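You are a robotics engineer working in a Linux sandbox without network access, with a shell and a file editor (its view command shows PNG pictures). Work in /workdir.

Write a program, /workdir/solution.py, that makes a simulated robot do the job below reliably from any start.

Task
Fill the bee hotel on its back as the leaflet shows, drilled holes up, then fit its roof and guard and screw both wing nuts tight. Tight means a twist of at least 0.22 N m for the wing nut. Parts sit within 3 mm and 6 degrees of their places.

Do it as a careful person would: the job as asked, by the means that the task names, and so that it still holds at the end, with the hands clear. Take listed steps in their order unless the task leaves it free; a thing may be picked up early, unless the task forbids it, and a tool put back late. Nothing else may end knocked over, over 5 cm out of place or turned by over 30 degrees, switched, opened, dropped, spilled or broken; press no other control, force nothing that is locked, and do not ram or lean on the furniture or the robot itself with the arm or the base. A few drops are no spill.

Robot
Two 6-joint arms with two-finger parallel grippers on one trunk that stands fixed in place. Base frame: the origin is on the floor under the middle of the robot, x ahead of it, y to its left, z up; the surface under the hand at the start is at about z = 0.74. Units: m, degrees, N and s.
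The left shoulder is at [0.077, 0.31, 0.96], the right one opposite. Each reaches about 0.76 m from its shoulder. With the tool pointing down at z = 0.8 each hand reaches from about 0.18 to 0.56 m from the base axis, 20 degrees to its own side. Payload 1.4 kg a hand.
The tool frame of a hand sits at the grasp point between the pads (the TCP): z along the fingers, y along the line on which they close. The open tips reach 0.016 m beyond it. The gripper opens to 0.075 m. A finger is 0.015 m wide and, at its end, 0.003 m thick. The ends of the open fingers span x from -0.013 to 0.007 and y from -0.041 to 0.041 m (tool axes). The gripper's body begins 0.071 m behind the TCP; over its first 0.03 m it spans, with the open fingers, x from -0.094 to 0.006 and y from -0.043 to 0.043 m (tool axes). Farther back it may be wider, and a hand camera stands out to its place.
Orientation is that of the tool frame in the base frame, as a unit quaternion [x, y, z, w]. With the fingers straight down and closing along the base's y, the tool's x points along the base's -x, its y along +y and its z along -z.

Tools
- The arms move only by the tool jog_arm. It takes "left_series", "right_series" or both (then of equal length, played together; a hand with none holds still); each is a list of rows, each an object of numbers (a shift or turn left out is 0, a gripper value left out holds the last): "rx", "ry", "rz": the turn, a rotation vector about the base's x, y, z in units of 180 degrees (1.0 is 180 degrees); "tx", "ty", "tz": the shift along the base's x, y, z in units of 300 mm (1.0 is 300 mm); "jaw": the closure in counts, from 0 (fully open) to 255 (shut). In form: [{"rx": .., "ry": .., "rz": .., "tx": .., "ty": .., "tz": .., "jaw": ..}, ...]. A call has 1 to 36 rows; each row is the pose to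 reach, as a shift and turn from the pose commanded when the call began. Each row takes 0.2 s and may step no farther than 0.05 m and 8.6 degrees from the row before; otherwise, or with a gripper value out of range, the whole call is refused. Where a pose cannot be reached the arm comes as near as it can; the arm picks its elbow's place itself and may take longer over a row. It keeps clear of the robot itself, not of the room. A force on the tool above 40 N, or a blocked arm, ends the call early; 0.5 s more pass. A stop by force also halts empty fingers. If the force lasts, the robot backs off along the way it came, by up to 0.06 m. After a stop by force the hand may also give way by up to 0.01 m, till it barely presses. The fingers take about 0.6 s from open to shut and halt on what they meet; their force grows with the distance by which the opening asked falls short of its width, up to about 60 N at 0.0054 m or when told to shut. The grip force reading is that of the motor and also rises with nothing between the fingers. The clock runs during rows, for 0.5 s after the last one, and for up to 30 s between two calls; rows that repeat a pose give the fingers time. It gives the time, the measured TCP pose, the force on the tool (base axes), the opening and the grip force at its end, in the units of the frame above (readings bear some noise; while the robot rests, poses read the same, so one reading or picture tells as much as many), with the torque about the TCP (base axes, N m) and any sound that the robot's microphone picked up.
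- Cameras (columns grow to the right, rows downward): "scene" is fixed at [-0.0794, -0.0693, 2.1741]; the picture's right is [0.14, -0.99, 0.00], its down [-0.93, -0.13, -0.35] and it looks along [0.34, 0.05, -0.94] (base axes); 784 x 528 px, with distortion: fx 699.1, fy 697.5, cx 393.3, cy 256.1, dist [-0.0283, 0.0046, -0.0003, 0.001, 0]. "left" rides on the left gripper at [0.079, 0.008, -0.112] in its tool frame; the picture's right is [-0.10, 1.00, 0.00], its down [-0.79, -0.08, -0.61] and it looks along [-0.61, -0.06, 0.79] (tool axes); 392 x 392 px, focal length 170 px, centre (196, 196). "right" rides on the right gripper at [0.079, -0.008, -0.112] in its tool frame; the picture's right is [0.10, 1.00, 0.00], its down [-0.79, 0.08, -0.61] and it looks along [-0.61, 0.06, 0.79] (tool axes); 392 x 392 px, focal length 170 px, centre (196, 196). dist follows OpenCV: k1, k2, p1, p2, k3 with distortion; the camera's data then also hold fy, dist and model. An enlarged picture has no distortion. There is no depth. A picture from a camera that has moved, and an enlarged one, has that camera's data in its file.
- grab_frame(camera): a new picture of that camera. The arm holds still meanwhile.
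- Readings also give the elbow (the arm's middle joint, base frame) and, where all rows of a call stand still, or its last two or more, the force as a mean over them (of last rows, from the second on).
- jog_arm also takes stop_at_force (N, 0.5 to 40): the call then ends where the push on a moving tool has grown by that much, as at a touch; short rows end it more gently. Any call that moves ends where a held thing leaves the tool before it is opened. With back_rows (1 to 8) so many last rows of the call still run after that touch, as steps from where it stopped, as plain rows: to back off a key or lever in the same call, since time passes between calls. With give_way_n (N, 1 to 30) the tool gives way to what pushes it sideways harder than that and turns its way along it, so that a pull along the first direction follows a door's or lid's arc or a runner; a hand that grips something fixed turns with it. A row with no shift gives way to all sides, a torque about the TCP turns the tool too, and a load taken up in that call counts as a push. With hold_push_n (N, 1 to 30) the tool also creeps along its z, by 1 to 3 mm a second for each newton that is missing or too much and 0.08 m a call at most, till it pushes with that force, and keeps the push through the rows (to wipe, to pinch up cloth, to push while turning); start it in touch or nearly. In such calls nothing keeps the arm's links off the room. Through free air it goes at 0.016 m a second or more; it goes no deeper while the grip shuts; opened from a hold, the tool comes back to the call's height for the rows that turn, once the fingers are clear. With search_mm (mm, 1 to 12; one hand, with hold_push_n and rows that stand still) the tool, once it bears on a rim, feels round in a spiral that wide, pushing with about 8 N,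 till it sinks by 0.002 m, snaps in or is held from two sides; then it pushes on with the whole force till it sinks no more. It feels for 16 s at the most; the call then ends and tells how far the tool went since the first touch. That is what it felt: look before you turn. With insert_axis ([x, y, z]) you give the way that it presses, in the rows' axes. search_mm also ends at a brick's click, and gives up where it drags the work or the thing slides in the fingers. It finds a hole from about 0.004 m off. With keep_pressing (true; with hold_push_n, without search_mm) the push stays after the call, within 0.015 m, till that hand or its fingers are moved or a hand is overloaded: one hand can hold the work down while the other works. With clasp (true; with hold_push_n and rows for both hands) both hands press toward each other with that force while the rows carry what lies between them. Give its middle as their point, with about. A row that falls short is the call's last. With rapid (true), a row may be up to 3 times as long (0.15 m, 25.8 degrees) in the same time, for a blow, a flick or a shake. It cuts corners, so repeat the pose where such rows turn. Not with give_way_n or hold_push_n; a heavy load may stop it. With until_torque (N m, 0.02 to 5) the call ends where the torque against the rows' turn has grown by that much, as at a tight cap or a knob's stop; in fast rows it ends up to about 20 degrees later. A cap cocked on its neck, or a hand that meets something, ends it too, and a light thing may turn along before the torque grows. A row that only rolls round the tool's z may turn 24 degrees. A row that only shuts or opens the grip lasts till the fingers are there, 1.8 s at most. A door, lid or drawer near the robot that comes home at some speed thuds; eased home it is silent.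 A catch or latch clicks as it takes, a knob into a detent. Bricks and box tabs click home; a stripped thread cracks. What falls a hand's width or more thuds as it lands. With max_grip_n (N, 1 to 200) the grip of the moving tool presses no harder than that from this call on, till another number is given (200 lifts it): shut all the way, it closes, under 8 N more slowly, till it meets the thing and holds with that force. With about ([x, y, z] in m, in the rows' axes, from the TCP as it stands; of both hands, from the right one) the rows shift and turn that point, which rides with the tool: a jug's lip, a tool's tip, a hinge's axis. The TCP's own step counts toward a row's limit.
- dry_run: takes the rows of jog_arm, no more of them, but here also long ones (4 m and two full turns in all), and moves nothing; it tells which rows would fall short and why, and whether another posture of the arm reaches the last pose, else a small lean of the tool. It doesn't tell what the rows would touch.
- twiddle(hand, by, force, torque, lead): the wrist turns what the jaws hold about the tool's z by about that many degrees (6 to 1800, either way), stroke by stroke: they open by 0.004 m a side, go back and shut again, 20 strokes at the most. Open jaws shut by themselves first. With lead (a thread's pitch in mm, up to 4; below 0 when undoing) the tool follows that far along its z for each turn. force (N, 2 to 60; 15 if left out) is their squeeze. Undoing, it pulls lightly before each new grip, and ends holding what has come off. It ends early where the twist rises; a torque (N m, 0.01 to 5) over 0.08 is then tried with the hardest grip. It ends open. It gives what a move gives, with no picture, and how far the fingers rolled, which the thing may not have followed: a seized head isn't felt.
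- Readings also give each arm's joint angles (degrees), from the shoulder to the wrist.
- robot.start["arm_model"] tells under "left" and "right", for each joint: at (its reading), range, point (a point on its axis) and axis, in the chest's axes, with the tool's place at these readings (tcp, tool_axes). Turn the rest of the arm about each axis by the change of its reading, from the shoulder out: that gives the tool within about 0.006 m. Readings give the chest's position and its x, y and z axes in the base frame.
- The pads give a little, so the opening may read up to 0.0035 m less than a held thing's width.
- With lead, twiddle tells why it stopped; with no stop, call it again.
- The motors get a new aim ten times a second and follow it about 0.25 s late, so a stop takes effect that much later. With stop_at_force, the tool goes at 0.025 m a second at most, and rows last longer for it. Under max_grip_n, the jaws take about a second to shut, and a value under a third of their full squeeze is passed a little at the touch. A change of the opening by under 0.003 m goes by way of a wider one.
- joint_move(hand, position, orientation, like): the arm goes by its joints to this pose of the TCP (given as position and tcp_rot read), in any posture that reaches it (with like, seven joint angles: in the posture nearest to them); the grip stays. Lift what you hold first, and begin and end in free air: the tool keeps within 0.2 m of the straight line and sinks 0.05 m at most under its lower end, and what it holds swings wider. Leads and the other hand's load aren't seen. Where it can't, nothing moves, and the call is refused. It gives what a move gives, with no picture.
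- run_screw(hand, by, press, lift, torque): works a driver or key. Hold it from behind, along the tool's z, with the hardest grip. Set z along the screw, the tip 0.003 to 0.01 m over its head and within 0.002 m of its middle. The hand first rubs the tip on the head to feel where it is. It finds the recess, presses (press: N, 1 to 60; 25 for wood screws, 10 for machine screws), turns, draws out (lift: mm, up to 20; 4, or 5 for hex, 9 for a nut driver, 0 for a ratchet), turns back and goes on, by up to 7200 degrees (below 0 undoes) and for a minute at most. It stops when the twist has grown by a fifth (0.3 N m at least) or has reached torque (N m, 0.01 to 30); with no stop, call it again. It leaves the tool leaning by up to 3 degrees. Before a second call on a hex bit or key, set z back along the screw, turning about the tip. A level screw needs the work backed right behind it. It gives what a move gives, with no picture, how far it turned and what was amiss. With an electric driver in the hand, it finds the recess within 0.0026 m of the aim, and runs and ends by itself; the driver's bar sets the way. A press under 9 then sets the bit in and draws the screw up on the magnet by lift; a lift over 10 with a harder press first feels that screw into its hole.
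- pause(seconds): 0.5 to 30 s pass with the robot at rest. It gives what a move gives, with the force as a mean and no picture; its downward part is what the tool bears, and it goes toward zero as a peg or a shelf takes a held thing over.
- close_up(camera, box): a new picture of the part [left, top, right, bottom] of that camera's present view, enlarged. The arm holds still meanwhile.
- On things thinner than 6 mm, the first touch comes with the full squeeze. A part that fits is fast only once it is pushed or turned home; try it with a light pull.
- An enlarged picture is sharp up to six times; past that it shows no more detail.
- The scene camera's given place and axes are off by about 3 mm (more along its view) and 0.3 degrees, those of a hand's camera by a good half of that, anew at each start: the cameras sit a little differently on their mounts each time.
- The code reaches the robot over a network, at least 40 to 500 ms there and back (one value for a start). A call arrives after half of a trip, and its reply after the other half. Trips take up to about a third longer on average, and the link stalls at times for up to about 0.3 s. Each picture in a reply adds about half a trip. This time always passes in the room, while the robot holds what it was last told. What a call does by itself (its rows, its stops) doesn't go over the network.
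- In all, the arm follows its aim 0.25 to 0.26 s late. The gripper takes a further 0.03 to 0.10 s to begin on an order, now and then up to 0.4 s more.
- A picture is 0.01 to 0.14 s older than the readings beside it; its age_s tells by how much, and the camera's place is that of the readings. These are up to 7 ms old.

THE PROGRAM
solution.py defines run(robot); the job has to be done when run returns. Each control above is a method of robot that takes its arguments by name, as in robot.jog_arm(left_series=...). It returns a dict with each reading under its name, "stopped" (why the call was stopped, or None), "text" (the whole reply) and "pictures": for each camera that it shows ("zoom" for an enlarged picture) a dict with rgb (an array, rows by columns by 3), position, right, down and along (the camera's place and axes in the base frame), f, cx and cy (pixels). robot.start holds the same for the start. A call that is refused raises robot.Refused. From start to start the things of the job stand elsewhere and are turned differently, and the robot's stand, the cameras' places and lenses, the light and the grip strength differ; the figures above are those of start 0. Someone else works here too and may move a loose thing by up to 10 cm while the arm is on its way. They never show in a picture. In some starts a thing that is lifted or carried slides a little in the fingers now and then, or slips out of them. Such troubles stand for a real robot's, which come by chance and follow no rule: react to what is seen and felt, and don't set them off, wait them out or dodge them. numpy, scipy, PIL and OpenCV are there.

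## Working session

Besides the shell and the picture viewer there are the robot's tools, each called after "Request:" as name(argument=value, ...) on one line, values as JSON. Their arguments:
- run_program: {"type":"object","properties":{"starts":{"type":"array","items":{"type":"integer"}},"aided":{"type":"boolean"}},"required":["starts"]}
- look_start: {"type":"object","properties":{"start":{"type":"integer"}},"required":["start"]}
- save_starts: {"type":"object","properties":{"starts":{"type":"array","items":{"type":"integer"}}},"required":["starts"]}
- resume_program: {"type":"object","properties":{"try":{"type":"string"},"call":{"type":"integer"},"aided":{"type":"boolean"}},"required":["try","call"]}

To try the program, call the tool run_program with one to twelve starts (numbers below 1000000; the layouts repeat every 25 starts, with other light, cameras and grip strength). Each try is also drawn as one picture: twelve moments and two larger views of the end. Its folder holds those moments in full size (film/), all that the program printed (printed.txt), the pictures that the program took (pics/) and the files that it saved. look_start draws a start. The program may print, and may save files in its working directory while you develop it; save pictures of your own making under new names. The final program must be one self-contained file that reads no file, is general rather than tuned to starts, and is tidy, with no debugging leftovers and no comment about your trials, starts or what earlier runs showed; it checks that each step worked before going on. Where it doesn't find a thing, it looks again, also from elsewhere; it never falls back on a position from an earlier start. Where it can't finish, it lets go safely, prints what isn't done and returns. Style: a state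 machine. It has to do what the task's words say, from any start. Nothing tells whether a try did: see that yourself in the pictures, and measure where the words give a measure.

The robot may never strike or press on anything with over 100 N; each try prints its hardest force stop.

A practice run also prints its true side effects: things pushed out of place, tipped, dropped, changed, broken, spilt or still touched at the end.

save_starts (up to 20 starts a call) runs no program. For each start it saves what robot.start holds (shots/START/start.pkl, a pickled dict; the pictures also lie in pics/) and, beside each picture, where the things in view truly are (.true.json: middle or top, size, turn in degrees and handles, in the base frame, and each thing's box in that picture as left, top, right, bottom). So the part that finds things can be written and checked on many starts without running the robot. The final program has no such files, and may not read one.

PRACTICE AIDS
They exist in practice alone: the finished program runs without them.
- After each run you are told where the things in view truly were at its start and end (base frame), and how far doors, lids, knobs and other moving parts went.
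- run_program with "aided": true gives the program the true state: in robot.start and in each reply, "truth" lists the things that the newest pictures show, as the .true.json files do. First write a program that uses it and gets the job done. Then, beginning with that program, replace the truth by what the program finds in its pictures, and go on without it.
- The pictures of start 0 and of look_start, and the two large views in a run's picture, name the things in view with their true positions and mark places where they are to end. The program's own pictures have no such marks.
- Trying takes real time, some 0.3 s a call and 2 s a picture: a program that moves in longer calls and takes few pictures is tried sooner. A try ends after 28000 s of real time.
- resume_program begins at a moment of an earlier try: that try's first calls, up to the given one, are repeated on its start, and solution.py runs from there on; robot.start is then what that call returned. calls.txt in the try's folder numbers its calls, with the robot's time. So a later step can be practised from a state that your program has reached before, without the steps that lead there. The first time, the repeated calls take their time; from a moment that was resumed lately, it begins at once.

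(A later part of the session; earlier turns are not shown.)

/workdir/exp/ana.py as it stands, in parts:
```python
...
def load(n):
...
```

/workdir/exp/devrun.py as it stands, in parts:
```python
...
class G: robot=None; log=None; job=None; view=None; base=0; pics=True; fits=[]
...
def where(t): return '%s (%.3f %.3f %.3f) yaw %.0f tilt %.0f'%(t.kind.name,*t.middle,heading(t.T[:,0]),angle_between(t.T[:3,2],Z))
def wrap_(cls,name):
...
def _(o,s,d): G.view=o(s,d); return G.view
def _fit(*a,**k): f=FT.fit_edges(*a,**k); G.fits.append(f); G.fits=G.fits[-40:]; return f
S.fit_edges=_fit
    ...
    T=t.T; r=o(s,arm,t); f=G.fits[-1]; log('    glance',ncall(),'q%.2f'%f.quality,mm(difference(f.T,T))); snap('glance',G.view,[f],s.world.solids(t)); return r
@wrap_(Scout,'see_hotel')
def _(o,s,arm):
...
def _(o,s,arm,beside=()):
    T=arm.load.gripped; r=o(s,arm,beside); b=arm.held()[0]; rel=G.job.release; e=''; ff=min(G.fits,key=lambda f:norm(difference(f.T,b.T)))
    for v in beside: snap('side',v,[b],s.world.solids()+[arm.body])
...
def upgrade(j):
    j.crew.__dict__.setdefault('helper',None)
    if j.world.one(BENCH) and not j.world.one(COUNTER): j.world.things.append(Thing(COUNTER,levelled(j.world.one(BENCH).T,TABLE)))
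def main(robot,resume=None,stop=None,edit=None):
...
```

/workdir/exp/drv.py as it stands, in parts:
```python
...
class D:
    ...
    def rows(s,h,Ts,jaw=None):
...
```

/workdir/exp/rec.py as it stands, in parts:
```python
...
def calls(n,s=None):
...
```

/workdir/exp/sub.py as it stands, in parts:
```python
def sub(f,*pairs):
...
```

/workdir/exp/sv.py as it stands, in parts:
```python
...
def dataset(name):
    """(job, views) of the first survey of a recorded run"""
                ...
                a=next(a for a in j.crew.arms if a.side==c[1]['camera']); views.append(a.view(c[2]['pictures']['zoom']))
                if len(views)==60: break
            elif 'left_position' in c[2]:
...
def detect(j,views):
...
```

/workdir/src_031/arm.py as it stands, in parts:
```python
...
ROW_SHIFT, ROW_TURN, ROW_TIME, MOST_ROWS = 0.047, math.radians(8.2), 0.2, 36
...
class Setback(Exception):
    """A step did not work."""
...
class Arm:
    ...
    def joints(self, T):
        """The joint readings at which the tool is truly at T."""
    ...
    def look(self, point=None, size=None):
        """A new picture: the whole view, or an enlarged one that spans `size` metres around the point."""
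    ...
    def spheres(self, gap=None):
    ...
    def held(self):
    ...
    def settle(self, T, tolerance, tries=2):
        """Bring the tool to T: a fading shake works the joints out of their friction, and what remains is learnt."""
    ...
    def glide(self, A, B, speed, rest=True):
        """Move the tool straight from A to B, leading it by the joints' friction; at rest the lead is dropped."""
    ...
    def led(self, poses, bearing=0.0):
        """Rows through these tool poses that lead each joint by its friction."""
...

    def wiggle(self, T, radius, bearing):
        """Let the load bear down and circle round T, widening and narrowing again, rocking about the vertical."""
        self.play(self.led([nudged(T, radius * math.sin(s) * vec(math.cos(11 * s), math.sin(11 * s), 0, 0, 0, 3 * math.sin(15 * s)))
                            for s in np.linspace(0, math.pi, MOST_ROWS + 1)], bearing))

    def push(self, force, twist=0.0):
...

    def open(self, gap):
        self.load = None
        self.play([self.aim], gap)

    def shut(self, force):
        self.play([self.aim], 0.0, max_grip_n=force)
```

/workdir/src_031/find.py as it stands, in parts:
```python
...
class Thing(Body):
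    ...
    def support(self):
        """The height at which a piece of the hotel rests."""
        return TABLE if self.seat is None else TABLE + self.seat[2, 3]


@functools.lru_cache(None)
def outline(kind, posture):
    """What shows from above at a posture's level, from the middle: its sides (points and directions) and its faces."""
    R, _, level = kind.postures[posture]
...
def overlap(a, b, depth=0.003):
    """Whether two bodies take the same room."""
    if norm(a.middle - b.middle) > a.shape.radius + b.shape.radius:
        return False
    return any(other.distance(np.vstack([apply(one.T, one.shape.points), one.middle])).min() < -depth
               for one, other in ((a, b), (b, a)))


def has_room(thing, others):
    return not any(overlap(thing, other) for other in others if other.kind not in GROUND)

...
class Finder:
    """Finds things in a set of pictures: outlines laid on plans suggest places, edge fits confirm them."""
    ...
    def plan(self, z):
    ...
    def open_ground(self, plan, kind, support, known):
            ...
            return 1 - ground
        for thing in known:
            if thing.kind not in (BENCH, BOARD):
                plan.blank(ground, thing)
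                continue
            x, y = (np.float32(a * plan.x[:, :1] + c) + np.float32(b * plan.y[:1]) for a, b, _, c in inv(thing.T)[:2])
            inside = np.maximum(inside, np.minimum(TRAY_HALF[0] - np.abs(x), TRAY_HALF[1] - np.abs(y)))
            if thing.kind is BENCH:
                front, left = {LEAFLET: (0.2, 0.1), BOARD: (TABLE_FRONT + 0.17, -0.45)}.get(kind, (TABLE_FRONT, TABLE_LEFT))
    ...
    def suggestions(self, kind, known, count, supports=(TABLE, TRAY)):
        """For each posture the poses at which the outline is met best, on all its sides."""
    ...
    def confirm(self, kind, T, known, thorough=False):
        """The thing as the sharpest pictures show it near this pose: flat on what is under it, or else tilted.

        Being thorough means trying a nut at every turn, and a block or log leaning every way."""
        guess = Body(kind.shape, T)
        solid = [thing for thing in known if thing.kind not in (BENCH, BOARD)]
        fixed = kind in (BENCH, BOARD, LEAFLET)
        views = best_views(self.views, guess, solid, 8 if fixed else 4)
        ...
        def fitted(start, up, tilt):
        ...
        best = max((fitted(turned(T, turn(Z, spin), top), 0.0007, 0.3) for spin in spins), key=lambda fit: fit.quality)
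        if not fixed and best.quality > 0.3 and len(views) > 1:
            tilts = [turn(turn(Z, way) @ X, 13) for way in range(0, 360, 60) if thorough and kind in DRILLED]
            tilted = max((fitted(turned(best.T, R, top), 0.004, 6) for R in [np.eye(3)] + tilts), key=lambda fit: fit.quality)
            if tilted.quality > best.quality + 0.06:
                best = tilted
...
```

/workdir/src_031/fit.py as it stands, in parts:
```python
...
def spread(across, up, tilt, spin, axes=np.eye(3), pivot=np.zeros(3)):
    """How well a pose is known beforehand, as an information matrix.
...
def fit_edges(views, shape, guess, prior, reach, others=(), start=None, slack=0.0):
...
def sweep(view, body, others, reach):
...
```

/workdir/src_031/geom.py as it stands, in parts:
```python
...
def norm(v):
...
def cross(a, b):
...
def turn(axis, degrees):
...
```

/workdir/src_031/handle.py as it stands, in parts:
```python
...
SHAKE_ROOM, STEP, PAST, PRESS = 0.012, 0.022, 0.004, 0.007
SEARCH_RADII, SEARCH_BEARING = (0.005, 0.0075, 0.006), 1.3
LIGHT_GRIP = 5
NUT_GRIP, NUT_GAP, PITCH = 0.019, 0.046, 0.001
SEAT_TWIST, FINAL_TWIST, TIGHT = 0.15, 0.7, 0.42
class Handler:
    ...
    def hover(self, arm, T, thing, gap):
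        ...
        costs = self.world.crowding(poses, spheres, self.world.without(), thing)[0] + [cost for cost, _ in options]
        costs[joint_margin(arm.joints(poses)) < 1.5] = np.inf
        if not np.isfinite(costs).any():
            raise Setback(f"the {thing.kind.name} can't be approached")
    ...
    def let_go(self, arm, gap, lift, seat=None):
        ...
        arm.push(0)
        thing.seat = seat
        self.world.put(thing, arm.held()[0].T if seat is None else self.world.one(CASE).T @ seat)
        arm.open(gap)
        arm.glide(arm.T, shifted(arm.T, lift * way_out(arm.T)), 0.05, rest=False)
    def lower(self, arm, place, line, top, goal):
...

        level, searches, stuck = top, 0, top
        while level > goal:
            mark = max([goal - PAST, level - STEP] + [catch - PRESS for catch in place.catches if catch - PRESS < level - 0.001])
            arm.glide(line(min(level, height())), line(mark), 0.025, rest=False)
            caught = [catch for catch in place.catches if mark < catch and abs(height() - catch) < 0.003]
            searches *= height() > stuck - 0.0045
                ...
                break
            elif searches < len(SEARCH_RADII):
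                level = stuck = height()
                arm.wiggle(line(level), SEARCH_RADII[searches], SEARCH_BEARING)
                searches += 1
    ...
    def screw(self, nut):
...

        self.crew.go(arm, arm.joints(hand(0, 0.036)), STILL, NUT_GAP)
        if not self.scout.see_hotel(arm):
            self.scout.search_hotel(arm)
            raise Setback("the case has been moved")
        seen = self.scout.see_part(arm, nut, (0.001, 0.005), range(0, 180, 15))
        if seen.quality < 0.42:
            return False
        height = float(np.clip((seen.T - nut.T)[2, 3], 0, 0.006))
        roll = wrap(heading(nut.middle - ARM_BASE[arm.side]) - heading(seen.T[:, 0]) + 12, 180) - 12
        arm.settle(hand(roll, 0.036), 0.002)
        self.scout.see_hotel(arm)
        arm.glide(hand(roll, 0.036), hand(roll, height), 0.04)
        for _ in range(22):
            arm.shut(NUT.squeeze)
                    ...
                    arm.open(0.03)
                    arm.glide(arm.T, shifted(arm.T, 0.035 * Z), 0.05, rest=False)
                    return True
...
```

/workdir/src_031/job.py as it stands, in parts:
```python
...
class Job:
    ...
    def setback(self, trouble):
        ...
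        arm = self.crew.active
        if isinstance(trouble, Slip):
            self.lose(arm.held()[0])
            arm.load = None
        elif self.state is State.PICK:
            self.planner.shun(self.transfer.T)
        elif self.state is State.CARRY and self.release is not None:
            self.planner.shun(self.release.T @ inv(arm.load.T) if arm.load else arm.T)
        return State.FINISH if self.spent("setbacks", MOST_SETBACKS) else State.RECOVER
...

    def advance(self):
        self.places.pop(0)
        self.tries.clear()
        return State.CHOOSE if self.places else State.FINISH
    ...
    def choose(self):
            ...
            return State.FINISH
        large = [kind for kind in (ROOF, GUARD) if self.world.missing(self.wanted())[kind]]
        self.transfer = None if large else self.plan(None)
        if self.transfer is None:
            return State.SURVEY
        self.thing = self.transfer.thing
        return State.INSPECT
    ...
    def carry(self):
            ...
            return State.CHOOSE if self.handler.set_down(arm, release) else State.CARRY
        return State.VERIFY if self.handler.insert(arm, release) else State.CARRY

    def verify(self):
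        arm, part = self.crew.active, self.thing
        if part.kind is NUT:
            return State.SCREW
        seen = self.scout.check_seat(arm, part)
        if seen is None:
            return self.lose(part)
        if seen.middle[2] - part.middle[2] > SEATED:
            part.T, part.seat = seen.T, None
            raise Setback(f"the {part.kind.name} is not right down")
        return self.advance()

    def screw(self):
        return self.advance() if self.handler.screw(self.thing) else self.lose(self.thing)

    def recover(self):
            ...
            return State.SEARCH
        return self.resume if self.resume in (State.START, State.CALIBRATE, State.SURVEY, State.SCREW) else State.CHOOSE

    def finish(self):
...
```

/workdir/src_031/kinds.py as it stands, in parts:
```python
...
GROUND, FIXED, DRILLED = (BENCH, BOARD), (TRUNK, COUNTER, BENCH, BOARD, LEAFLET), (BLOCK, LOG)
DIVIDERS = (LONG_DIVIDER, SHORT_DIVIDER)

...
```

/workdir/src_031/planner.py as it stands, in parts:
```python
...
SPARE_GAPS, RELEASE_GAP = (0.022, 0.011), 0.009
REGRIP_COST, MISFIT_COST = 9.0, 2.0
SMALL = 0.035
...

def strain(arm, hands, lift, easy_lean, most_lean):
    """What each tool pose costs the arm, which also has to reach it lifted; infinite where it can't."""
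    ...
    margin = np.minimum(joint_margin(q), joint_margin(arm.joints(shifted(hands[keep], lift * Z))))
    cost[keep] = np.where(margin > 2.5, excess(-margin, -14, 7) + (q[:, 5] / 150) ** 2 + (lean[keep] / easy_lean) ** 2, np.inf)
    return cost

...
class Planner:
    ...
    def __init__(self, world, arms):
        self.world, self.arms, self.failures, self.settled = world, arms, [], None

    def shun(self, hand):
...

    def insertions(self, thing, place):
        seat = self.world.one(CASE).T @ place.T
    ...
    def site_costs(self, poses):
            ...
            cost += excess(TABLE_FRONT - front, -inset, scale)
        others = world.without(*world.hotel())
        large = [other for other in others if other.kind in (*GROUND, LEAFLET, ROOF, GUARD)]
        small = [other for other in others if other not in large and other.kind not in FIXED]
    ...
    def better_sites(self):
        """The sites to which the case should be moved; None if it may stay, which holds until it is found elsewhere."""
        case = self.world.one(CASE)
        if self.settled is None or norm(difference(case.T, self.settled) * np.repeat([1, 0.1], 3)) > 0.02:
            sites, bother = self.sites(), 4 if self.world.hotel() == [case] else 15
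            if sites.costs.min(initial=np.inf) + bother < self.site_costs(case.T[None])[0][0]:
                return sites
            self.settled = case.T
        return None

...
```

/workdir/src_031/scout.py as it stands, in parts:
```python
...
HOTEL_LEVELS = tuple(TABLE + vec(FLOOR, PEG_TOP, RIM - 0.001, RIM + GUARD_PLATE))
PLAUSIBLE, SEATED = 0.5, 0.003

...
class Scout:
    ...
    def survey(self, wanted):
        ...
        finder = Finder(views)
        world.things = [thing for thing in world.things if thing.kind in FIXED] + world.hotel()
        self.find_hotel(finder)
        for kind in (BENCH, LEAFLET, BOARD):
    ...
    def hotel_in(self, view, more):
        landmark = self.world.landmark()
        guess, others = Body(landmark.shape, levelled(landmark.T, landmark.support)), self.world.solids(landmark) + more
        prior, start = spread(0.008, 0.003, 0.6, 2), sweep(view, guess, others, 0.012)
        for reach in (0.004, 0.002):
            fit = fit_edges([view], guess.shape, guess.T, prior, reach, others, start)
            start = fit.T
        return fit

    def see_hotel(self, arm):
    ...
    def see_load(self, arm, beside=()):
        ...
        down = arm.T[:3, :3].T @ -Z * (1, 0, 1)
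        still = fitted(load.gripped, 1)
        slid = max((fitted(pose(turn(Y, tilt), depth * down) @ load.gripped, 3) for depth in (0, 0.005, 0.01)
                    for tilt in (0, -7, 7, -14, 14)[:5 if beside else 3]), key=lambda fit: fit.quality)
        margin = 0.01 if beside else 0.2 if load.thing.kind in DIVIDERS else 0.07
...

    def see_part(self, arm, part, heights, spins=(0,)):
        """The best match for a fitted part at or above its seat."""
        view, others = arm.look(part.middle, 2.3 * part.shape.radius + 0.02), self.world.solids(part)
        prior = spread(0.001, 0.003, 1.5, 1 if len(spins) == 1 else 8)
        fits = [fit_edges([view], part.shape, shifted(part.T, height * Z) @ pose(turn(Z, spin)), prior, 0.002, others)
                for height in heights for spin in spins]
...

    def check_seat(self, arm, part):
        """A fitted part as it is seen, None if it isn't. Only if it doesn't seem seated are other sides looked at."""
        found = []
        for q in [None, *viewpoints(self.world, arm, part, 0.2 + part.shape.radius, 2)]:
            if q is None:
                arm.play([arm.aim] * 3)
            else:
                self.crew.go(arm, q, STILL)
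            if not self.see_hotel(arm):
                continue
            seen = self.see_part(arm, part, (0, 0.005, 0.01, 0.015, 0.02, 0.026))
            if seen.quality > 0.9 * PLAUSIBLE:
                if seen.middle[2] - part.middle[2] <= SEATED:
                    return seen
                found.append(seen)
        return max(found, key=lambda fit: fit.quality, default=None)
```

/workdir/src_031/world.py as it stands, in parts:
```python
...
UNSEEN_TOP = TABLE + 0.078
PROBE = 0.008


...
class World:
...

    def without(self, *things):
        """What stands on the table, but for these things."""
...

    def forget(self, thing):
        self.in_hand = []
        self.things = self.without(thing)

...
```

```bash
cd /workdir && cat src/kin.py | sed -n 1,62p; for s in 12 14 16 18 19 21 22 23 17; do grep -h "lower.*w(" runs/031_start$s/log.txt | sed "s/^ */$s /" | cut -c1-330; done
```

```text
from geom import *

ARM_BASE = {"left": vec(0.06, 0.3, 0.96), "right": vec(0.06, -0.3, 0.96)}
MIRROR = {"left": -1.0, "right": 1.0}
JOINT_LOW = vec(-148, -88, 2, -88, 2, -118)
JOINT_HIGH = vec(173, 118, 175, 88, 178, 118)
JOINT_HOME = vec(0, 0, 90, 90, 90, 0)
JOINT_POINTS = np.array([[0, 0, 0], [0.02, 0, 0], [0.02, 0, 0.264], [0.265, 0, 0.324], [0.265, 0, 0.25],
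                         [0.265, 0, 0.2147]])
TCP_HOME = vec(0.221, 0, 0.0837)
UPPER_ARM, FOREARM, FOREARM_BEND = 0.264, math.hypot(0.245, 0.06), math.atan2(0.06, 0.245)
STRETCHED = 22.0


def chain(side, q):
    """Tool pose, joint points and joint axes at the joint angles q (degrees)."""
    m = MIRROR[side]
    axes = np.array([[0, 0, m], [0, 1, 0], [0, 1, 0], [0, 1, 0], [-m, 0, 0], [0, 0, -m]], float)
    R, t = np.eye(3), ARM_BASE[side].copy()
    P, A = np.zeros((6, 3)), np.zeros((6, 3))
    for j in range(6):
        P[j], A[j] = R @ JOINT_POINTS[j] + t, R @ axes[j]
        R = R @ rot(axes[j] * math.radians(q[j] - JOINT_HOME[j]))
        t = P[j] - R @ JOINT_POINTS[j]
    return pose(R @ DOWN, R @ TCP_HOME + t), P, A


def forward(side, q):
    return chain(side, q)[0]


def jacobian(side, q):
    """Tool shift (m) and turn (rad) per radian of each joint."""
    T, P, A = chain(side, q)
    return np.vstack([np.cross(A, T[:3, 3] - P).T, A.T])


def inverse(side, T):
    """Joint angles for one or many tool poses, with the elbow up; NaN where a pose is too far."""
    m = MIRROR[side]
    x, z = T[..., :3, 0], T[..., :3, 2]
    w = T[..., :3, 3] - 0.044 * x - 0.1663 * z - ARM_BASE[side]
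    a = np.arctan2(w[..., 1], w[..., 0])
    ca, sa = np.cos(a), np.sin(a)
    z_out, z_side = z[..., 0] * ca + z[..., 1] * sa, z[..., 1] * ca - z[..., 0] * sa
    lean = np.arctan2(z_out, -z[..., 2])
    r = np.hypot(w[..., 0], w[..., 1]) - 0.074 * np.sin(lean) - 0.02
    h = w[..., 2] + 0.074 * np.cos(lean)
    c = (r * r + h * h - UPPER_ARM ** 2 - FOREARM ** 2) / (2 * UPPER_ARM * FOREARM)
    bend = np.arccos(np.where(np.abs(c) < 1, c, np.nan))
    shoulder = np.arctan2(r, h) - np.arctan2(FOREARM * np.sin(bend), UPPER_ARM + FOREARM * c)
    elbow = bend + FOREARM_BEND
    ahead = np.stack([ca * np.cos(lean), sa * np.cos(lean), np.sin(lean)], -1)
    roll = np.arctan2((ahead * T[..., :3, 1]).sum(-1), -(ahead * x).sum(-1))
    return np.degrees(np.stack([m * a, shoulder, elbow, math.pi - lean - shoulder - elbow,
                                math.pi / 2 - m * np.arcsin(np.clip(z_side, -1, 1)), m * roll], -1))


def joint_margin(q):
    """Degrees left to the nearest joint limit or to the stretched elbow."""
    margin = np.minimum(np.minimum(q - JOINT_LOW, JOINT_HIGH - q).min(-1), (q[..., 2] - STRETCHED) / 2)
    return np.nan_to_num(margin, nan=-90.0)
12 lower 219 goal -0 ok (-0.3 -0.7 58) w(0.7 -0.4 54) (0.3 -0.8 52) (0.3 -0.7 32) (0.1 -1.0 10) (-0.2 -1.4 -1)
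12 lower 339 goal 16 ok (-0.5 -1.6 58) w(2.4 1.8 55) (0.1 -0.7 53) (-0.2 -1.0 32) (-0.1 -1.6 22) (-0.0 -1.5 15)
12 lower 613 goal 19 ok (0.6 0.4 53) (0.0 -0.4 31) (-0.1 -0.6 17) w(-0.5 -0.9 17)
12 lower 691 goal -0 ok (0.2 0.1 58) (0.4 1.3 53) w(-2.2 -0.4 51) (-0.7 0.6 44) (-0.2 0.7 23) (-0.8 1.1 1) (-0.5 0.8 1)
14 lower 453 goal 19 ok (-1.5 0.6 52) (-1.6 0.4 30) (-1.6 0.2 23) (-1.5 -0.1 23) w(-0.3 1.5 17) (-0.3 1.4 18) (-0.1 1.6 13)
14 lower 674 goal 0 STUCK (-0.8 0.4 58) (-0.4 0.5 51) w(-2.4 0.1 51) (-2.2 0.5 51) w(-2.4 0.9 52) (-1.8 0.3 51) w(-1.2 0.1 51) (-1.0 0.5 51) (-1.2 0.6 75)
14 lower 697 goal -0 ok (0.2 1.5 60) (0.5 1.4 52) w(-2.3 1.0 52) (-1.9 0.9 52) w(0.7 -0.5 50) (1.2 -0.6 45) (1.6 -0.3 25) (2.0 -0.1 3) (2.0 -0.2 -2)
14 lower 760 goal 6 ok (-0.9 0.3 11) (-0.9 0.3 11) w(0.5 0.9 7) (0.3 1.2 7) (0.8 1.5 4)
14 lower 885 goal 6 ok (-0.1 -0.9 12) w(1.1 -0.6 10) (2.0 0.5 9) (2.5 0.3 4)
16 lower 223 goal -0 STUCK (-0.3 0.8 59) w(0.6 1.1 59) (0.4 1.5 58) w(-0.3 1.5 59) (-0.5 2.0 59) w(-1.2 1.2 59) (-1.3 1.7 59) (-0.0 -0.1 71)
16 lower 802 goal -0 STUCK (0.1 4.5 29) w(-2.5 1.4 30) (-1.8 1.0 29) w(-1.1 1.8 29) (-1.0 1.1 29) w(-1.7 0.1 29) (-1.5 -0.2 29) (-0.3 0.3 32)
18 lower 181 goal 0 ok (0.5 -0.4 76) (0.8 -0.1 61) w(1.2 -0.6 61) (1.1 -0.5 61) w(-0.3 -1.1 58) (-0.5 -0.7 52) (-0.4 -0.5 31) (-0.4 -0.4 9) (-0.8 -0.5 4) w(-0.4 -0.4 4) (-0.7 -0.3 3)
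18 lower 665 goal 0 ok (-0.1 -0.1 64) w(1.2 1.0 61) (1.4 0.6 58) (1.1 1.1 52) w(0.4 0.4 50) (0.5 0.1 44) (0.3 0.5 24) (0.0 0.3 2) (-0.4 1.2 -1)
19 lower 193 goal 0 ok (1.2 0.7 72) (0.8 0.2 59) w(0.4 -0.3 55) (0.3 -0.2 51) (0.6 -0.4 30) (0.7 -0.6 9) (0.7 -0.7 -0)
19 lower 680 goal -0 ok (-2.1 0.3 58) (-1.5 0.5 52) w(0.4 -0.3 49) (0.4 -0.1 46) (0.2 -0.6 24) (0.3 -0.6 2) (0.4 -0.6 -1)
21 lower 209 goal 0 ok (1.1 1.2 73) (-0.8 0.6 59) w(1.4 1.3 53) (0.8 1.0 51) (0.5 1.0 32) (0.7 0.8 11) (0.6 0.7 1)
21 lower 770 goal 6 ok (0.3 -0.2 11) (0.3 -0.3 10) w(-0.4 0.3 10) (0.3 -1.4 11) (-0.1 0.1 7)
22 lower 654 goal -0 ok (-0.1 0.9 59) (0.1 0.3 51) w(0.9 0.5 48) (0.8 0.1 44) (0.5 0.4 23) (0.5 0.2 2) (0.5 0.3 -2)
22 lower 686 goal -0 ok (2.6 1.4 22) w(-0.6 2.0 15) (0.4 0.9 14) (0.5 0.7 0)
22 lower 832 goal 6 ok (-0.8 0.3 12) (-0.5 0.3 11) w(-2.4 -2.1 7) (-2.1 -1.5 7) (-2.1 -2.1 3)
23 lower 197 goal 0 ok (1.0 0.2 75) (0.9 -0.2 58) w(-0.7 -1.0 55) (0.5 -0.3 53) (0.4 0.2 33) (0.3 -0.2 10) (0.3 0.1 -0)
17 lower 741 goal 0 STUCK (0.9 0.2 57) (-0.8 -0.1 53) w(3.0 0.7 53) (1.3 -0.1 53) w(3.8 -0.1 53) (3.5 0.5 53) w(3.5 1.6 53) (0.8 0.3 53) (1.7 0.7 75)
17 lower 765 goal 0 STUCK (0.8 -0.2 58) (-0.3 -0.5 52) w(1.7 0.9 52) (0.3 0.7 52) w(2.3 0.2 52) (1.0 -0.1 52) w(1.6 0.6 53) (0.1 -0.2 52) (-0.2 1.0 74)
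```

```bash
cd /workdir && cat > exp/t54.py <<'E'
import sys,pickle,numpy as np,os,collections
for s in (12,14,16,18,19,21,22,23,17,15):
    f=open('/workdir/runs/031_start%d/calls.pkl'%s,'rb'); out=[]; last={}
    while True:
        try: c=pickle.load(f)
        except Exception: break
        if c[0]!='jog_arm': continue
        side='left' if 'left_series' in c[1] else 'right'; rows=c[1][side+'_series']; r=c[2]
        if len(rows)==1 and rows[0].get('jaw',255)<255:
            out.append((75*(1-rows[0]['jaw']/255)-r[side+'_finger_gap']*1e3, r['clock']-last.get('t',0)))
        last['t']=r['clock']
    o=np.array(out); print(s,len(o),'short',np.round(np.percentile(o[:,0],[0,50,90,100]),1),np.round(np.sort(o[:,0])[-4:],1),'time',np.round(np.percentile(o[:,1],[0,50,90,100]),1))
E
python exp/t54.py; du -sh runs | tail -1; df -h /workdir | tail -1
```

```text
12 49 short [-0.6  0.3  0.5  0.7] [0.6 0.7 0.7 0.7] time [1.  1.  1.1 1.4]
14 50 short [-0.7 -0.2  0.6  0.8] [0.7 0.7 0.7 0.8] time [1.  1.1 1.4 1.6]
16 53 short [-1.1  0.3  0.5  0.6] [0.6 0.6 0.6 0.6] time [0.8 1.  1.3 3.1]
18 52 short [-1.1  0.3  0.5  0.6] [0.6 0.6 0.6 0.6] time [1.  1.  1.1 3.1]
19 49 short [-0.7  0.1  0.5  0.9] [0.6 0.7 0.7 0.9] time [0.8 1.  1.  1.2]
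21 50 short [-0.7  0.3  0.6  0.8] [0.7 0.7 0.7 0.8] time [0.8 1.  1.  1.3]
22 49 short [-0.9  0.1  0.5  0.8] [0.5 0.6 0.6 0.8] time [1.2 1.4 1.6 2.3]
23 51 short [-0.7 -0.2  0.5  1.9] [0.5 0.6 0.6 1.9] time [1.1 1.3 1.5 1.7]
17 38 short [-0.9  0.1  0.6  0.8] [0.6 0.6 0.7 0.8] time [1.  1.3 1.5 3.7]
15 21 short [-1.1  0.2  0.4  5.5] [0.4 0.4 0.5 5.5] time [0.9 1.  1.3 5.6]
11G	runs
/dev/vda        252G   13G   69G  16% /
```

```bash
cd /workdir && python - <<'E'
import sys; sys.path.insert(0,'exp')
from sub import sub
sub('src/find.py',
'''        for thing in known:
            if thing.kind not in (BENCH, BOARD):
                plan.blank(ground, thing)
                continue
''','''        for thing in known:
            if thing.kind is CASE and kind is BENCH:
                ground[plan.y < thing.middle[1] + CASE.shape.half[1]] = 0
            if thing.kind not in GROUND:
                plan.blank(ground, thing)
                continue
''',
'''    if norm(a.middle - b.middle) > a.shape.radius + b.shape.radius:
        return False
''','''    apart = norm(a.middle - b.middle)
    if apart > a.shape.radius + b.shape.radius:
        return False
    if a.shape is b.shape and apart < 1.5 * a.shape.half.min():
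        return True
''',
'''        """The height at which a piece of the hotel rests."""
        return TABLE if self.seat is None else TABLE + self.seat[2, 3]
''','''        """The height at which a piece of the hotel rests."""
        return TABLE if self.seat is None else TABLE + self.seat[2, 3]

    @property
    def tilted(self):
        return self.T[2, 2] < math.cos(math.radians(2.5))
''',
'''def has_room(thing, others):''','''def leanings(kind, T):
    """Poses near T in which a filling is propped up on something."""
    body = Body(kind.shape, T)
    if kind in DRILLED:
        top = vec(*body.middle[:2], body.corners[:, 2].max())
        return [turned(T, turn(turn(Z, way) @ X, 13), top) for way in range(0, 360, 60)]
    if kind in PIPES and abs(T[2, 2]) < 0.5:
        return [kind.resting(turn(cross(T[:3, 2], Z), pitch) @ T[:3, :3], *body.middle[:2], TABLE)
                for pitch in (-42, -22, 22, 42)]
    return []


def has_room(thing, others):''',
'''        Being thorough means trying a nut at every turn, and a block or log leaning every way."""''',
'''        Being thorough means trying a nut at every turn, and a filling leaning every way."""''',
'''        solid = [thing for thing in known if thing.kind not in (BENCH, BOARD)]
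''','''        solid = [thing for thing in known if thing.kind not in GROUND]
''',
'''        if not fixed and best.quality > 0.3 and len(views) > 1:
            tilts = [turn(turn(Z, way) @ X, 13) for way in range(0, 360, 60) if thorough and kind in DRILLED]
            tilted = max((fitted(turned(best.T, R, top), 0.004, 6) for R in [np.eye(3)] + tilts), key=lambda fit: fit.quality)
''','''        if not fixed and best.quality > 0.3 - 0.1 * thorough and len(views) > 1:
            starts = [best.T] + (leanings(kind, best.T) if thorough else [])
            tilted = max((fitted(start, 0.004, 6) for start in starts), key=lambda fit: fit.quality)
''')
sub('src/kinds.py','''DIVIDERS = (LONG_DIVIDER, SHORT_DIVIDER)''','''DIVIDERS, PIPES = (LONG_DIVIDER, SHORT_DIVIDER), (CANE, TUBE)''')
sub('exp/sv.py','if len(views)==60: break','if len(views)==(66 if int(name[:3])>=31 else 60): break')
E
rm -f v/sv_031_start13.pkl v/sv_031_start20.pkl; cat > exp/t53.py <<'E'
from sv import *
import time
j,views=dataset('031_start20'); w=j.world; f=Finder(views); j.scout.find_hotel(f)
for s,T in f.suggestions(BENCH,w.known(),3): t=f.confirm(BENCH,T,w.known()); print('%.2f %.2f'%(s,t.quality),t.T[:3,3]*1000,heading(t.T[:,0]))
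j,views=dataset('031_start20'); detect(j,views)
j,views=dataset('031_start13'); w=j.world; f=detect(j,views); known=[t for t in w.known() if not(t.kind is CANE and norm(t.middle[:2]-(.398,.141))<.03)]
for s,T in f.suggestions(CANE,known,6): b=Body(CANE.shape,T); c=f.confirm(CANE,T,known,True); print('%.2f'%s,b.middle*1000,'%.0f'%T[2,2],'%.2f'%f.confirm(CANE,T,known).quality,'%.2f'%c.quality,where(c))
E
python exp/t53.py
```

```text
    again 31 q0.88 66 [-0.7 -0.5 -0.4 -0.1  0.2 -0. ]
0.36 0.45 [419.6 339.3 740. ] 0.6506100397551553
0.25 0.26 [419.  561.2 738.3] -0.5157968618140525
0.24 0.29 [370.  559.6 739.2] -0.5260738625020615
    again 31 q0.88 66 [-0.7 -0.5 -0.4 -0.1  0.2 -0. ]
    found tray(0.420 0.339 t0 q0.45), leaflet(0.703 0.078 t0 q0.83), board(0.413 -0.248 t1 q0.52), guard(0.384 -0.174 t2 q0.77), roof(0.626 -0.277 t9 q0.84), tube(0.254 0.160 t0 q0.97), cane(0.234 0.306 t90 q0.94), tube(0.370 0.162 t1 q0.94), cane(0.230 0.338 t0 q0.93), cane(0.472 0.159 t1 q0.91), block(0.450 0.357 t0 q0.87), cane(0.427 0.161 t92 q0.86), tube(0.498 0.283 t0 q0.86), log(0.264 0.065 t0 q0.85), cane(0.275 0.247 t0 q0.85), block(0.395 0.581 t1 q0.85), cane(0.539 0.181 t0 q0.84), nut(0.378 -0.429 t2 q0.83), tube(0.584 0.273 t0 q0.82), nut(0.376 -0.329 t0 q0.82), divider(0.554 0.391 t0 q0.80), divider(0.497 0.393 t0 q0.78) missing {} 28s
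    again 31 q0.91 66 [ 0.2 -0.  -0.5  0.1 -0.  -0. ]
    found tray(0.474 0.290 t0 q0.60), leaflet(0.763 0.002 t0 q0.90), board(0.475 -0.299 t0 q0.59), guard(0.416 -0.199 t5 q0.93), roof(0.674 -0.315 t11 q0.72), cane(0.310 0.516 t0 q0.94), cane(0.468 0.179 t0 q0.93), tube(0.406 0.507 t0 q0.92), block(0.327 -0.017 t0 q0.92), nut(0.578 -0.170 t0 q0.91), tube(0.679 0.321 t0 q0.91), tube(0.285 0.348 t0 q0.91), divider(0.550 0.342 t0 q0.91), cane(0.425 0.466 t0 q0.90), divider(0.606 0.342 t0 q0.89), cane(0.284 0.257 t90 q0.89), log(0.596 0.025 t0 q0.88), tube(0.521 0.181 t0 q0.83), cane(0.279 0.455 t0 q0.82), block(0.762 0.271 t0 q0.81), nut(0.495 -0.446 t0 q0.80), cane(0.400 0.116 t125 q0.91) missing {} 30s
0.51 [ 471.5 -449.   769. ] 1 0.08 0.08 bamboo cane (0.472 -0.448 0.769) yaw 0 tilt 0
0.47 [ 467.  -450.5  777. ] 1 0.07 0.07 bamboo cane (0.469 -0.450 0.777) yaw 0 tilt 0
0.43 [ 551.  -180.5  777. ] 1 -0.01 -0.01 bamboo cane (0.554 -0.179 0.777) yaw -0 tilt 0
0.42 [288.5 497.5 769. ] 1 -0.01 -0.01 bamboo cane (0.288 0.498 0.769) yaw 0 tilt 0
0.34 [ 474.5 -431.   777. ] 1 0.05 0.05 bamboo cane (0.476 -0.433 0.777) yaw 0 tilt 0
0.34 [264.5 448.  769. ] 1 0.25 0.25 bamboo cane (0.265 0.447 0.769) yaw 0 tilt 0
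0.48 [401. 115. 749.] 0 0.66 0.91 bamboo cane (0.400 0.116 0.764) yaw -87 tilt 125
0.43 [284. 265. 749.] 0 0.76 0.76 bamboo cane (0.284 0.257 0.749) yaw -3 tilt 87
0.40 [399.5 118.  757. ] 0 0.70 0.91 bamboo cane (0.397 0.115 0.762) yaw -86 tilt 125
0.38 [ 507.5 -464.   749. ] 0 0.24 0.24 bamboo cane (0.508 -0.463 0.749) yaw -59 tilt 90
0.38 [408.5 116.5 749. ] 0 0.71 0.72 bamboo cane (0.399 0.115 0.759) yaw -75 tilt 114
0.37 [434. 469. 749.] 0 0.32 0.32 bamboo cane (0.436 0.469 0.749) yaw 13 tilt 90
```

```bash
cd /workdir && diff -r src src_031 | grep -v pycache | head -70
```

```text
diff -r src/find.py src_031/find.py
20,23d19
<     @property
<     def tilted(self):
<         return self.T[2, 2] < math.cos(math.radians(2.5))
< 
67,68c63
<     apart = norm(a.middle - b.middle)
<     if apart > a.shape.radius + b.shape.radius:
---
>     if norm(a.middle - b.middle) > a.shape.radius + b.shape.radius:
70,71d64
<     if a.shape is b.shape and apart < 1.5 * a.shape.half.min():
<         return True
76,87d68
< def leanings(kind, T):
<     """Poses near T in which a filling is propped up on something."""
<     body = Body(kind.shape, T)
<     if kind in DRILLED:
<         top = vec(*body.middle[:2], body.corners[:, 2].max())
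<         return [turned(T, turn(turn(Z, way) @ X, 13), top) for way in range(0, 360, 60)]
<     if kind in PIPES and abs(T[2, 2]) < 0.5:
<         return [kind.resting(turn(cross(T[:3, 2], Z), pitch) @ T[:3, :3], *body.middle[:2], TABLE)
<                 for pitch in (-42, -22, 22, 42)]
<     return []
< 
< 
124,126c105
<             if thing.kind is CASE and kind is BENCH:
<                 ground[plan.y < thing.middle[1] + CASE.shape.half[1]] = 0
<             if thing.kind not in GROUND:
---
>             if thing.kind not in (BENCH, BOARD):
165c144
<         Being thorough means trying a nut at every turn, and a filling leaning every way."""
---
>         Being thorough means trying a nut at every turn, and a block or log leaning every way."""
167c146
<         solid = [thing for thing in known if thing.kind not in GROUND]
---
>         solid = [thing for thing in known if thing.kind not in (BENCH, BOARD)]
182,184c161,163
<         if not fixed and best.quality > 0.3 - 0.1 * thorough and len(views) > 1:
<             starts = [best.T] + (leanings(kind, best.T) if thorough else [])
<             tilted = max((fitted(start, 0.004, 6) for start in starts), key=lambda fit: fit.quality)
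---
>         if not fixed and best.quality > 0.3 and len(views) > 1:
>             tilts = [turn(turn(Z, way) @ X, 13) for way in range(0, 360, 60) if thorough and kind in DRILLED]
>             tilted = max((fitted(turned(best.T, R, top), 0.004, 6) for R in [np.eye(3)] + tilts), key=lambda fit: fit.quality)
diff -r src/kinds.py src_031/kinds.py
98c98
< DIVIDERS, PIPES = (LONG_DIVIDER, SHORT_DIVIDER), (CANE, TUBE)
---
> DIVIDERS = (LONG_DIVIDER, SHORT_DIVIDER)
```

```bash
cd /workdir && python - <<'E'
import sys; sys.path.insert(0,'exp')
from sub import sub
sub('src/arm.py',
'''    def open(self, gap):
        self.load = None
        self.play([self.aim], gap)
''','''    def open(self, gap):
        """Open the fingers; if they meet something on the way, ease them back so that they don't cling to it."""
        self.load, before = None, self.gap
        self.play([self.aim], gap)
        if self.gap < gap - 0.0015:
            self.play([self.aim], max(self.gap - 0.002, (before + self.gap) / 2))
''',
'''    def wiggle(self, T, radius, bearing):
        """Let the load bear down and circle round T, widening and narrowing again, rocking about the vertical."""
        self.play(self.led([nudged(T, radius * math.sin(s) * vec(math.cos(11 * s), math.sin(11 * s), 0, 0, 0, 3 * math.sin(15 * s)))
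                            for s in np.linspace(0, math.pi, MOST_ROWS + 1)], bearing))
''','''    def wiggle(self, T, bearing, radius, swings, rounds):
        """Let the load bear down, and swing it out from T and back while going round, rocking about the vertical."""
        def aside(s):
            way = vec(math.cos(rounds * s), math.sin(rounds * s), 0, 0, 0, 3 * math.sin(15 * s))
            return nudged(T, radius * math.sin(swings * s) * way)

        self.play(self.led([aside(s) for s in np.linspace(0, math.pi, MOST_ROWS + 1)], bearing))
''')
sub('src/world.py',
'''PROBE = 0.008
''','''PROBE, SEATED = 0.008, 0.003
''',
'''    def without(self, *things):''','''    def offset(self, body, place):
        """How far the body's middle is from where it would be in this place, along the place's axes."""
        return apply(inv(self.one(CASE).T @ place.T), body.middle) - body.shape.middle

    def occupant(self, place):
        """The loose thing that has got into this place already; a nut need only be on its stud."""
        for thing in self.loose(place.kind):
            x, y, z = self.offset(thing, place)
            upright = (abs(thing.T[2, 2]) if thing.kind in PIPES else thing.T[2, 2]) > 0.97
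            if upright and math.hypot(x, y) < 0.004 and abs(z) < (place.entry if thing.kind is NUT else SEATED):
                return thing
        return None

    def without(self, *things):''',
'''    def forget(self, thing):
        self.in_hand = []
''','''    def fit(self, thing, seat):
        thing.seat = seat
        self.put(thing, self.one(CASE).T @ seat)

    def forget(self, thing):
        self.in_hand, thing.seat = [], None
''')
sub('src/planner.py',
'''    cost[keep] = np.where(margin > 2.5, excess(-margin, -14, 7) + (q[:, 5] / 150) ** 2 + (lean[keep] / easy_lean) ** 2, np.inf)
''','''    effort = excess(-margin, -14, 7) + stretch(q) + (q[:, 5] / 150) ** 2 + (lean[keep] / easy_lean) ** 2
    cost[keep] = np.where(margin > 2.5, effort, np.inf)
''',
'''def strain(arm, hands,''','''def stretch(q):
    """The cost of a nearly straight elbow, with which the hand is least sure."""
    return excess(-np.nan_to_num(q[..., 2]), -44, 5)


def strain(arm, hands,''',
'''        self.world, self.arms, self.failures, self.settled = world, arms, [], None
''','''        self.world, self.arms, self.failures, self.avoided, self.settled = world, arms, [], [], None
''',
'''    def insertions(self, thing, place):''','''    def keep_clear(self, points, margin):
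        """Have the case moved away from these points."""
        self.avoided.append((np.reshape(points, (-1, 3)), CASE.shape.half[:2] + margin))
        self.settled = None

    def insertions(self, thing, place):''',
'''        others = world.without(*world.hotel())
        large =''','''        for points, half in self.avoided:
            cost += COVER_COST * (np.abs((points - poses[:, None, :3, 3]) @ poses[:, :3, :3])[..., :2] < half).all(2).any(1)
        others = world.without(*world.hotel())
        large =''',
'''        """The sites to which the case should be moved; None if it may stay, which holds until it is found elsewhere."""
        case = self.world.one(CASE)
''','''        """The sites to which the case should be moved; None if it may stay, which holds until it is found elsewhere.

        A tilted case has something under its raised side."""
        case = self.world.one(CASE)
        if case.tilted:
            sole = apply(case.T, CASE.shape.spheres[:, :3] * (1, 1, 0))
            self.keep_clear(sole[np.abs(sole[:, 2] - TABLE - 0.022) < 0.01], 0.01)
''',
'REGRIP_COST, MISFIT_COST = 9.0, 2.0','REGRIP_COST, MISFIT_COST, COVER_COST = 9.0, 2.0, 50.0')
sub('src/scout.py',
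'PLAUSIBLE, SEATED = 0.5, 0.003','PLAUSIBLE = 0.5',
'''        world.things = [thing for thing in world.things if thing.kind in FIXED] + world.hotel()
''','''        kept = FIXED if len(world.hotel()) > 1 else (TRUNK,)
        world.things = [thing for thing in world.things if thing.kind in kept] + world.hotel()
''',
'''        guess, others = Body(landmark.shape, levelled(landmark.T, landmark.support)), self.world.solids(landmark) + more
        prior, start = spread(0.008, 0.003, 0.6, 2), sweep(view, guess, others, 0.012)
        for reach in (0.004, 0.002):
            fit = fit_edges([view], guess.shape, guess.T, prior, reach, others, start)
            start = fit.T
        return fit
''','''        guess = Body(landmark.shape, landmark.T if landmark.tilted else levelled(landmark.T, landmark.support))
        others, prior = self.world.solids(landmark) + more, spread(0.008, 0.003, 0.6, 2)

        def fitted(start):
            rough = fit_edges([view], guess.shape, guess.T, prior, 0.004, others, start)
            return fit_edges([view], guess.shape, guess.T, prior, 0.002, others, rough.T)

        return max(fitted(guess.T), fitted(sweep(view, guess, others, 0.012)), key=lambda fit: fit.quality)
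''',
'''        still = fitted(load.gripped, 1)
        slid = max((fitted(pose(turn(Y, tilt), depth * down) @ load.gripped, 3) for depth in (0, 0.005, 0.01)
''','''        holds = [load.gripped @ pose(turn(Z, spin)) for spin in (0, -11, 11, -22, 22)[:5 if load.thing.kind is NUT else 1]]
        fits = [fitted(hold, 1) for hold in holds]
        k = np.argmax([fit.quality - 0.06 * bool(k) for k, fit in enumerate(fits)])
        still = fits[k]
        slid = max((fitted(pose(turn(Y, tilt), depth * down) @ holds[k], 3) for depth in (0, 0.005, 0.01)
''',
'''    def see_part(self, arm, part, heights, spins=(0,)):
        """The best match for a fitted part at or above its seat."""
        view, others = arm.look(part.middle, 2.3 * part.shape.radius + 0.02), self.world.solids(part)
        prior = spread(0.001, 0.003, 1.5, 1 if len(spins) == 1 else 8)
''','''    def see_part(self, arm, part):
        """The best match for a fitted part at or above its seat; a nut may be at any turn."""
        view, others = arm.look(part.middle, 2.3 * part.shape.radius + 0.02), self.world.solids(part)
        heights, spins, play = (0, 0.005, 0.01, 0.015, 0.02, 0.026), (0,), 1
        if part.kind is NUT:
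            heights, spins, play = (0.001, 0.005, 0.009, 0.013), range(0, 180, 15), 8
        prior = spread(0.001, 0.003, 1.5, play)
''',
'''    def check_seat(self, arm, part):
        """A fitted part as it is seen, None if it isn't. Only if it doesn't seem seated are other sides looked at."""
        found = []
        for q in [None, *viewpoints(self.world, arm, part, 0.2 + part.shape.radius, 2)]:
            if q is None:
                arm.play([arm.aim] * 3)
            else:
                self.crew.go(arm, q, STILL)
            if not self.see_hotel(arm):
                continue
            seen = self.see_part(arm, part, (0, 0.005, 0.01, 0.015, 0.02, 0.026))
            if seen.quality > 0.9 * PLAUSIBLE:
                if seen.middle[2] - part.middle[2] <= SEATED:
                    return seen
''','''    def check_seat(self, arm, part, highest):
        """A fitted part as it is seen, None if it isn't. Only if it seems too high are other sides looked at."""
        found = []
        arm.play([arm.aim] * 3)
        near = self.see_hotel(arm)
        if not near:
            self.search_hotel(arm)
        for q in [None] * near + viewpoints(self.world, arm, part, 0.2 + part.shape.radius, 3 - near):
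            if q is not None:
                self.crew.go(arm, q, STILL)
                if not self.see_hotel(arm):
                    continue
            seen = self.see_part(arm, part)
            if seen.quality > 0.9 * PLAUSIBLE:
                if seen.middle[2] - part.middle[2] <= highest:
                    return seen
''')
sub('src/handle.py',
'SEARCH_RADII, SEARCH_BEARING = (0.005, 0.0075, 0.006), 1.3','SEARCH_BEARING, SEARCHES = 1.3, ((0.005, 1, 11), (0.007, 8, 1), (0.0075, 1, 11), (0.01, 1, -11))',
'NUT_GRIP, NUT_GAP, PITCH = 0.019, 0.046, 0.001','NUT_GRIP, NUT_GAP, NUT_HOVER = 0.019, 0.046, 0.038\nPITCH, THREAD, ON_STUD = 0.001, 0.006, 0.012',
'''        costs[joint_margin(arm.joints(poses)) < 1.5] = np.inf
''','''        costs += np.where(joint_margin(arm.joints(poses)) > 1.5, 0.3 * stretch(arm.joints(poses)), np.inf)
''',
'''        thing.seat = seat
        self.world.put(thing, arm.held()[0].T if seat is None else self.world.one(CASE).T @ seat)
''','''        if seat is None:
            self.world.put(thing, arm.held()[0].T)
        else:
            self.world.fit(thing, seat)
''',
'''        level, searches, stuck = top, 0, top
        while level > goal:
            mark = max([goal - PAST, level - STEP] + [catch - PRESS for catch in place.catches if catch - PRESS < level - 0.001])
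''','''        level, searches, stuck = top, 0, top
        bottom = goal - PAST * (len(place.releases) == 1)
        while level > goal + 0.0005:
            mark = max([bottom, level - STEP] + [catch - PRESS for catch in place.catches if catch - PRESS < level - 0.001])
''',
'searches < len(SEARCH_RADII)','searches < len(SEARCHES)',
'arm.wiggle(line(level), SEARCH_RADII[searches], SEARCH_BEARING)','arm.wiggle(line(level), SEARCH_BEARING, *SEARCHES[searches])',
'''        self.crew.go(arm, arm.joints(hand(0, 0.036)), STILL, NUT_GAP)
        if not self.scout.see_hotel(arm):
            self.scout.search_hotel(arm)
            raise Setback("the case has been moved")
        seen = self.scout.see_part(arm, nut, (0.001, 0.005), range(0, 180, 15))
        if seen.quality < 0.42:
            return False
        height = float(np.clip((seen.T - nut.T)[2, 3], 0, 0.006))
        roll = wrap(heading(nut.middle - ARM_BASE[arm.side]) - heading(seen.T[:, 0]) + 12, 180) - 12
        arm.settle(hand(roll, 0.036), 0.002)
        self.scout.see_hotel(arm)
        arm.glide(hand(roll, 0.036), hand(roll, height), 0.04)
''','''        self.crew.go(arm, arm.joints(hand(0, NUT_HOVER)), STILL // 2, NUT_GAP)
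        seen = self.scout.check_seat(arm, nut, ON_STUD)
        if seen is None:
            return False
        height = float(np.clip((seen.T - nut.T)[2, 3], 0, ON_STUD))
        roll = wrap(heading(nut.middle - ARM_BASE[arm.side]) - heading(seen.T[:, 0]) + 12, 180) - 12
        if norm(difference(hand(0, NUT_HOVER), arm.T)) > 0.05:
            self.crew.go(arm, arm.joints(hand(roll, NUT_HOVER)))
        arm.settle(hand(roll, NUT_HOVER), 0.002)
        if not self.scout.see_hotel(arm):
            raise Setback("the case has been moved")
        arm.glide(hand(roll, NUT_HOVER), hand(roll, height), 0.04)
        height = min(height, THREAD)
''',
'arm.glide(arm.T, shifted(arm.T, 0.035 * Z), 0.05, rest=False)','arm.glide(arm.T, shifted(arm.T, NUT_HOVER * Z), 0.05, rest=False)')
sub('src/job.py',
'''        if isinstance(trouble, Slip):
            self.lose(arm.held()[0])
            arm.load = None
''','''        if isinstance(trouble, Slip):
            body, arm.load, place = arm.held()[0], None, self.places[0]
            if self.thing.kind is place.kind and norm(self.world.offset(body, place)[:2]) < 0.01:
                self.world.fit(self.thing, place.T)
            else:
                self.lose(body)
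''',
'''    def advance(self):
        self.places.pop(0)
''','''    def fitted(self):
        """The state that follows when the part that is due is in its place."""
        return State.SCREW if self.thing.kind is NUT else State.VERIFY

    def advance(self):
        self.thing = None
        self.places.pop(0)
''',
'''        large = [kind for kind in (ROOF, GUARD) if self.world.missing(self.wanted())[kind]]
        self.transfer = None if large else self.plan(None)
        if self.transfer is None:
            return State.SURVEY
''','''        world, place = self.world, self.places[0]
        self.thing = world.occupant(place)
        if self.thing is not None:
            world.fit(self.thing, place.T)
            return self.fitted()
        large = [kind for kind in (ROOF, GUARD) if world.missing(self.wanted())[kind]]
        self.transfer = None if large else self.plan(None)
        if self.transfer is None:
            case = world.one(CASE)
            beside = [thing.middle for thing in world.loose(place.kind) if norm(case.local(thing.middle)[:2]) > 0.08]
            self.planner.keep_clear(beside * (self.tries["surveys"] > 0), 0.04)
            return State.SURVEY
''',
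'return State.VERIFY if self.handler.insert(arm, release) else State.CARRY','return self.fitted() if self.handler.insert(arm, release) else State.CARRY',
'''        arm, part = self.crew.active, self.thing
        if part.kind is NUT:
            return State.SCREW
        seen = self.scout.check_seat(arm, part)
        if seen is None:
            return self.lose(part)
        if seen.middle[2] - part.middle[2] > SEATED:
            part.T, part.seat = seen.T, None
            raise Setback(f"the {part.kind.name} is not right down")
        return self.advance()

    def screw(self):
        return self.advance() if self.handler.screw(self.thing) else self.lose(self.thing)
''','''        """See that the part is right down in its place. A nut has been felt to be tight, which counts for more."""
        part = self.thing
        seen = self.scout.check_seat(self.crew.active, part, SEATED)
        if seen is None:
            return self.advance() if part.kind is NUT else self.lose(part)
        if seen.middle[2] - part.middle[2] <= SEATED:
            return self.advance()
        print(f"The {part.kind.name} does not seem right down.")
        if part.kind is NUT:
            return self.advance() if self.spent("tightenings", 1) else State.SCREW
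        part.T, part.seat = seen.T, None
        return State.CHOOSE

    def screw(self):
        return State.VERIFY if self.handler.screw(self.thing) else self.lose(self.thing)
''',
'''        return self.resume if self.resume in (State.START, State.CALIBRATE, State.SURVEY, State.SCREW) else State.CHOOSE
''','''        if self.thing is not None and self.thing.seat is not None:
            return self.fitted()
        return self.resume if self.resume in (State.START, State.CALIBRATE, State.SURVEY) else State.CHOOSE
''')
sub('exp/devrun.py',
'''@wrap_(Scout,'see_hotel')''','''@wrap_(Scout,'hotel_in')
def _(o,s,*a): f=o(s,*a); G.fits.append(f); return f
@wrap_(Scout,'see_hotel')''',
'''    j.crew.__dict__.setdefault('helper',None)
''','''    j.crew.__dict__.setdefault('helper',None); j.planner.__dict__.setdefault('avoided',[])
''',
'''    T=arm.load.gripped; r=o(s,arm,beside);''','''    T=arm.load.gripped; G.fits=[]; r=o(s,arm,beside);''',
'G.fits=G.fits[-40:]','G.fits=G.fits[-80:]')
E
grep -n "" runs/031_start17/log.txt | sed -n '/^[0-9]*:PICK 931/,/SEARCH 958/p' | cut -c1-200; ls runs/031_start17/st | tr '\n' ' ' | cut -c700-1000
```

```text
389:PICK 931 t2085 cpu103 #18
390:    glance 934 q0.54 [-1.4 -0.8  1.7 -0.1  0.2  0.3]
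391:    grasp 937 [ 0.6  1.1  1.2  0.1 -0.1  0.1] gap 14.2 of 14.4 sag [-0.  -0.2  0.3 -0.   0.  -0. ]
392:CARRY 937 t2101 cpu103 #18
393:    side q0.82 [-3.   0.6 -2.8 -0.3 -0.1 -0.1] across 0.40
394:    hotel 939 q0.87 [ 2.6  1.7 -0.2  0.6 -0.3 -1.5] both q0.46 [-1.1  0.9 -0.8  0.  -0.9  0.7]  foot [ 1.3 -5.5 46.5]
395:    hotel 945 q0.86 [-1.8  1.3 -0.   0.   0.2  0.2] load q0.35 [-0.5  0.7 -0.7 -0.2  0.3  0.1]  foot [ 3.3 -1.4 23.5]
396:    hotel 948 q0.87 [ 1.6 -1.9 -0.5 -0.   0.  -0.3] load q0.38 [-0.5  0.8 -0.5 -0.2  0.3  0.1]  foot [-1.9  1.1 29.6]
397:    lower 951 goal 6 ok (-0.8 -0.6 10) (-0.7 -0.7 8)
398:VERIFY 954 t2140 cpu105 #18
399:SCREW 954 t2140 cpu105 #18
400:    hotel 957 q0.85 [-2.1 -3.2 -0.1 -0.5 -0.2 -0.2]
401:    part 958 q0.41 [ 0.4  1.1  4.4 -0.2  0.3 14.2]
402:SEARCH 958 t2149 cpu105 #18
kl 0689.pkl 0704.pkl 0707.pkl 0712.pkl 0719.pkl 0741.pkl 0743.pkl 0765.pkl 0767.pkl 0787.pkl 0790.pkl 0794.pkl 0800.pkl 0814.pkl 0817.pkl 0821.pkl 0827.pkl 0844.pkl 0927.pkl 0931.pkl 0937.pkl 0954.pkl 0958.pkl 0966.pkl 0971.pkl 0998.pkl 1087.pkl 1091.pkl 1100.pkl 1189.pkl 1193.pkl 1199.pkl 1203.pkl 1
```

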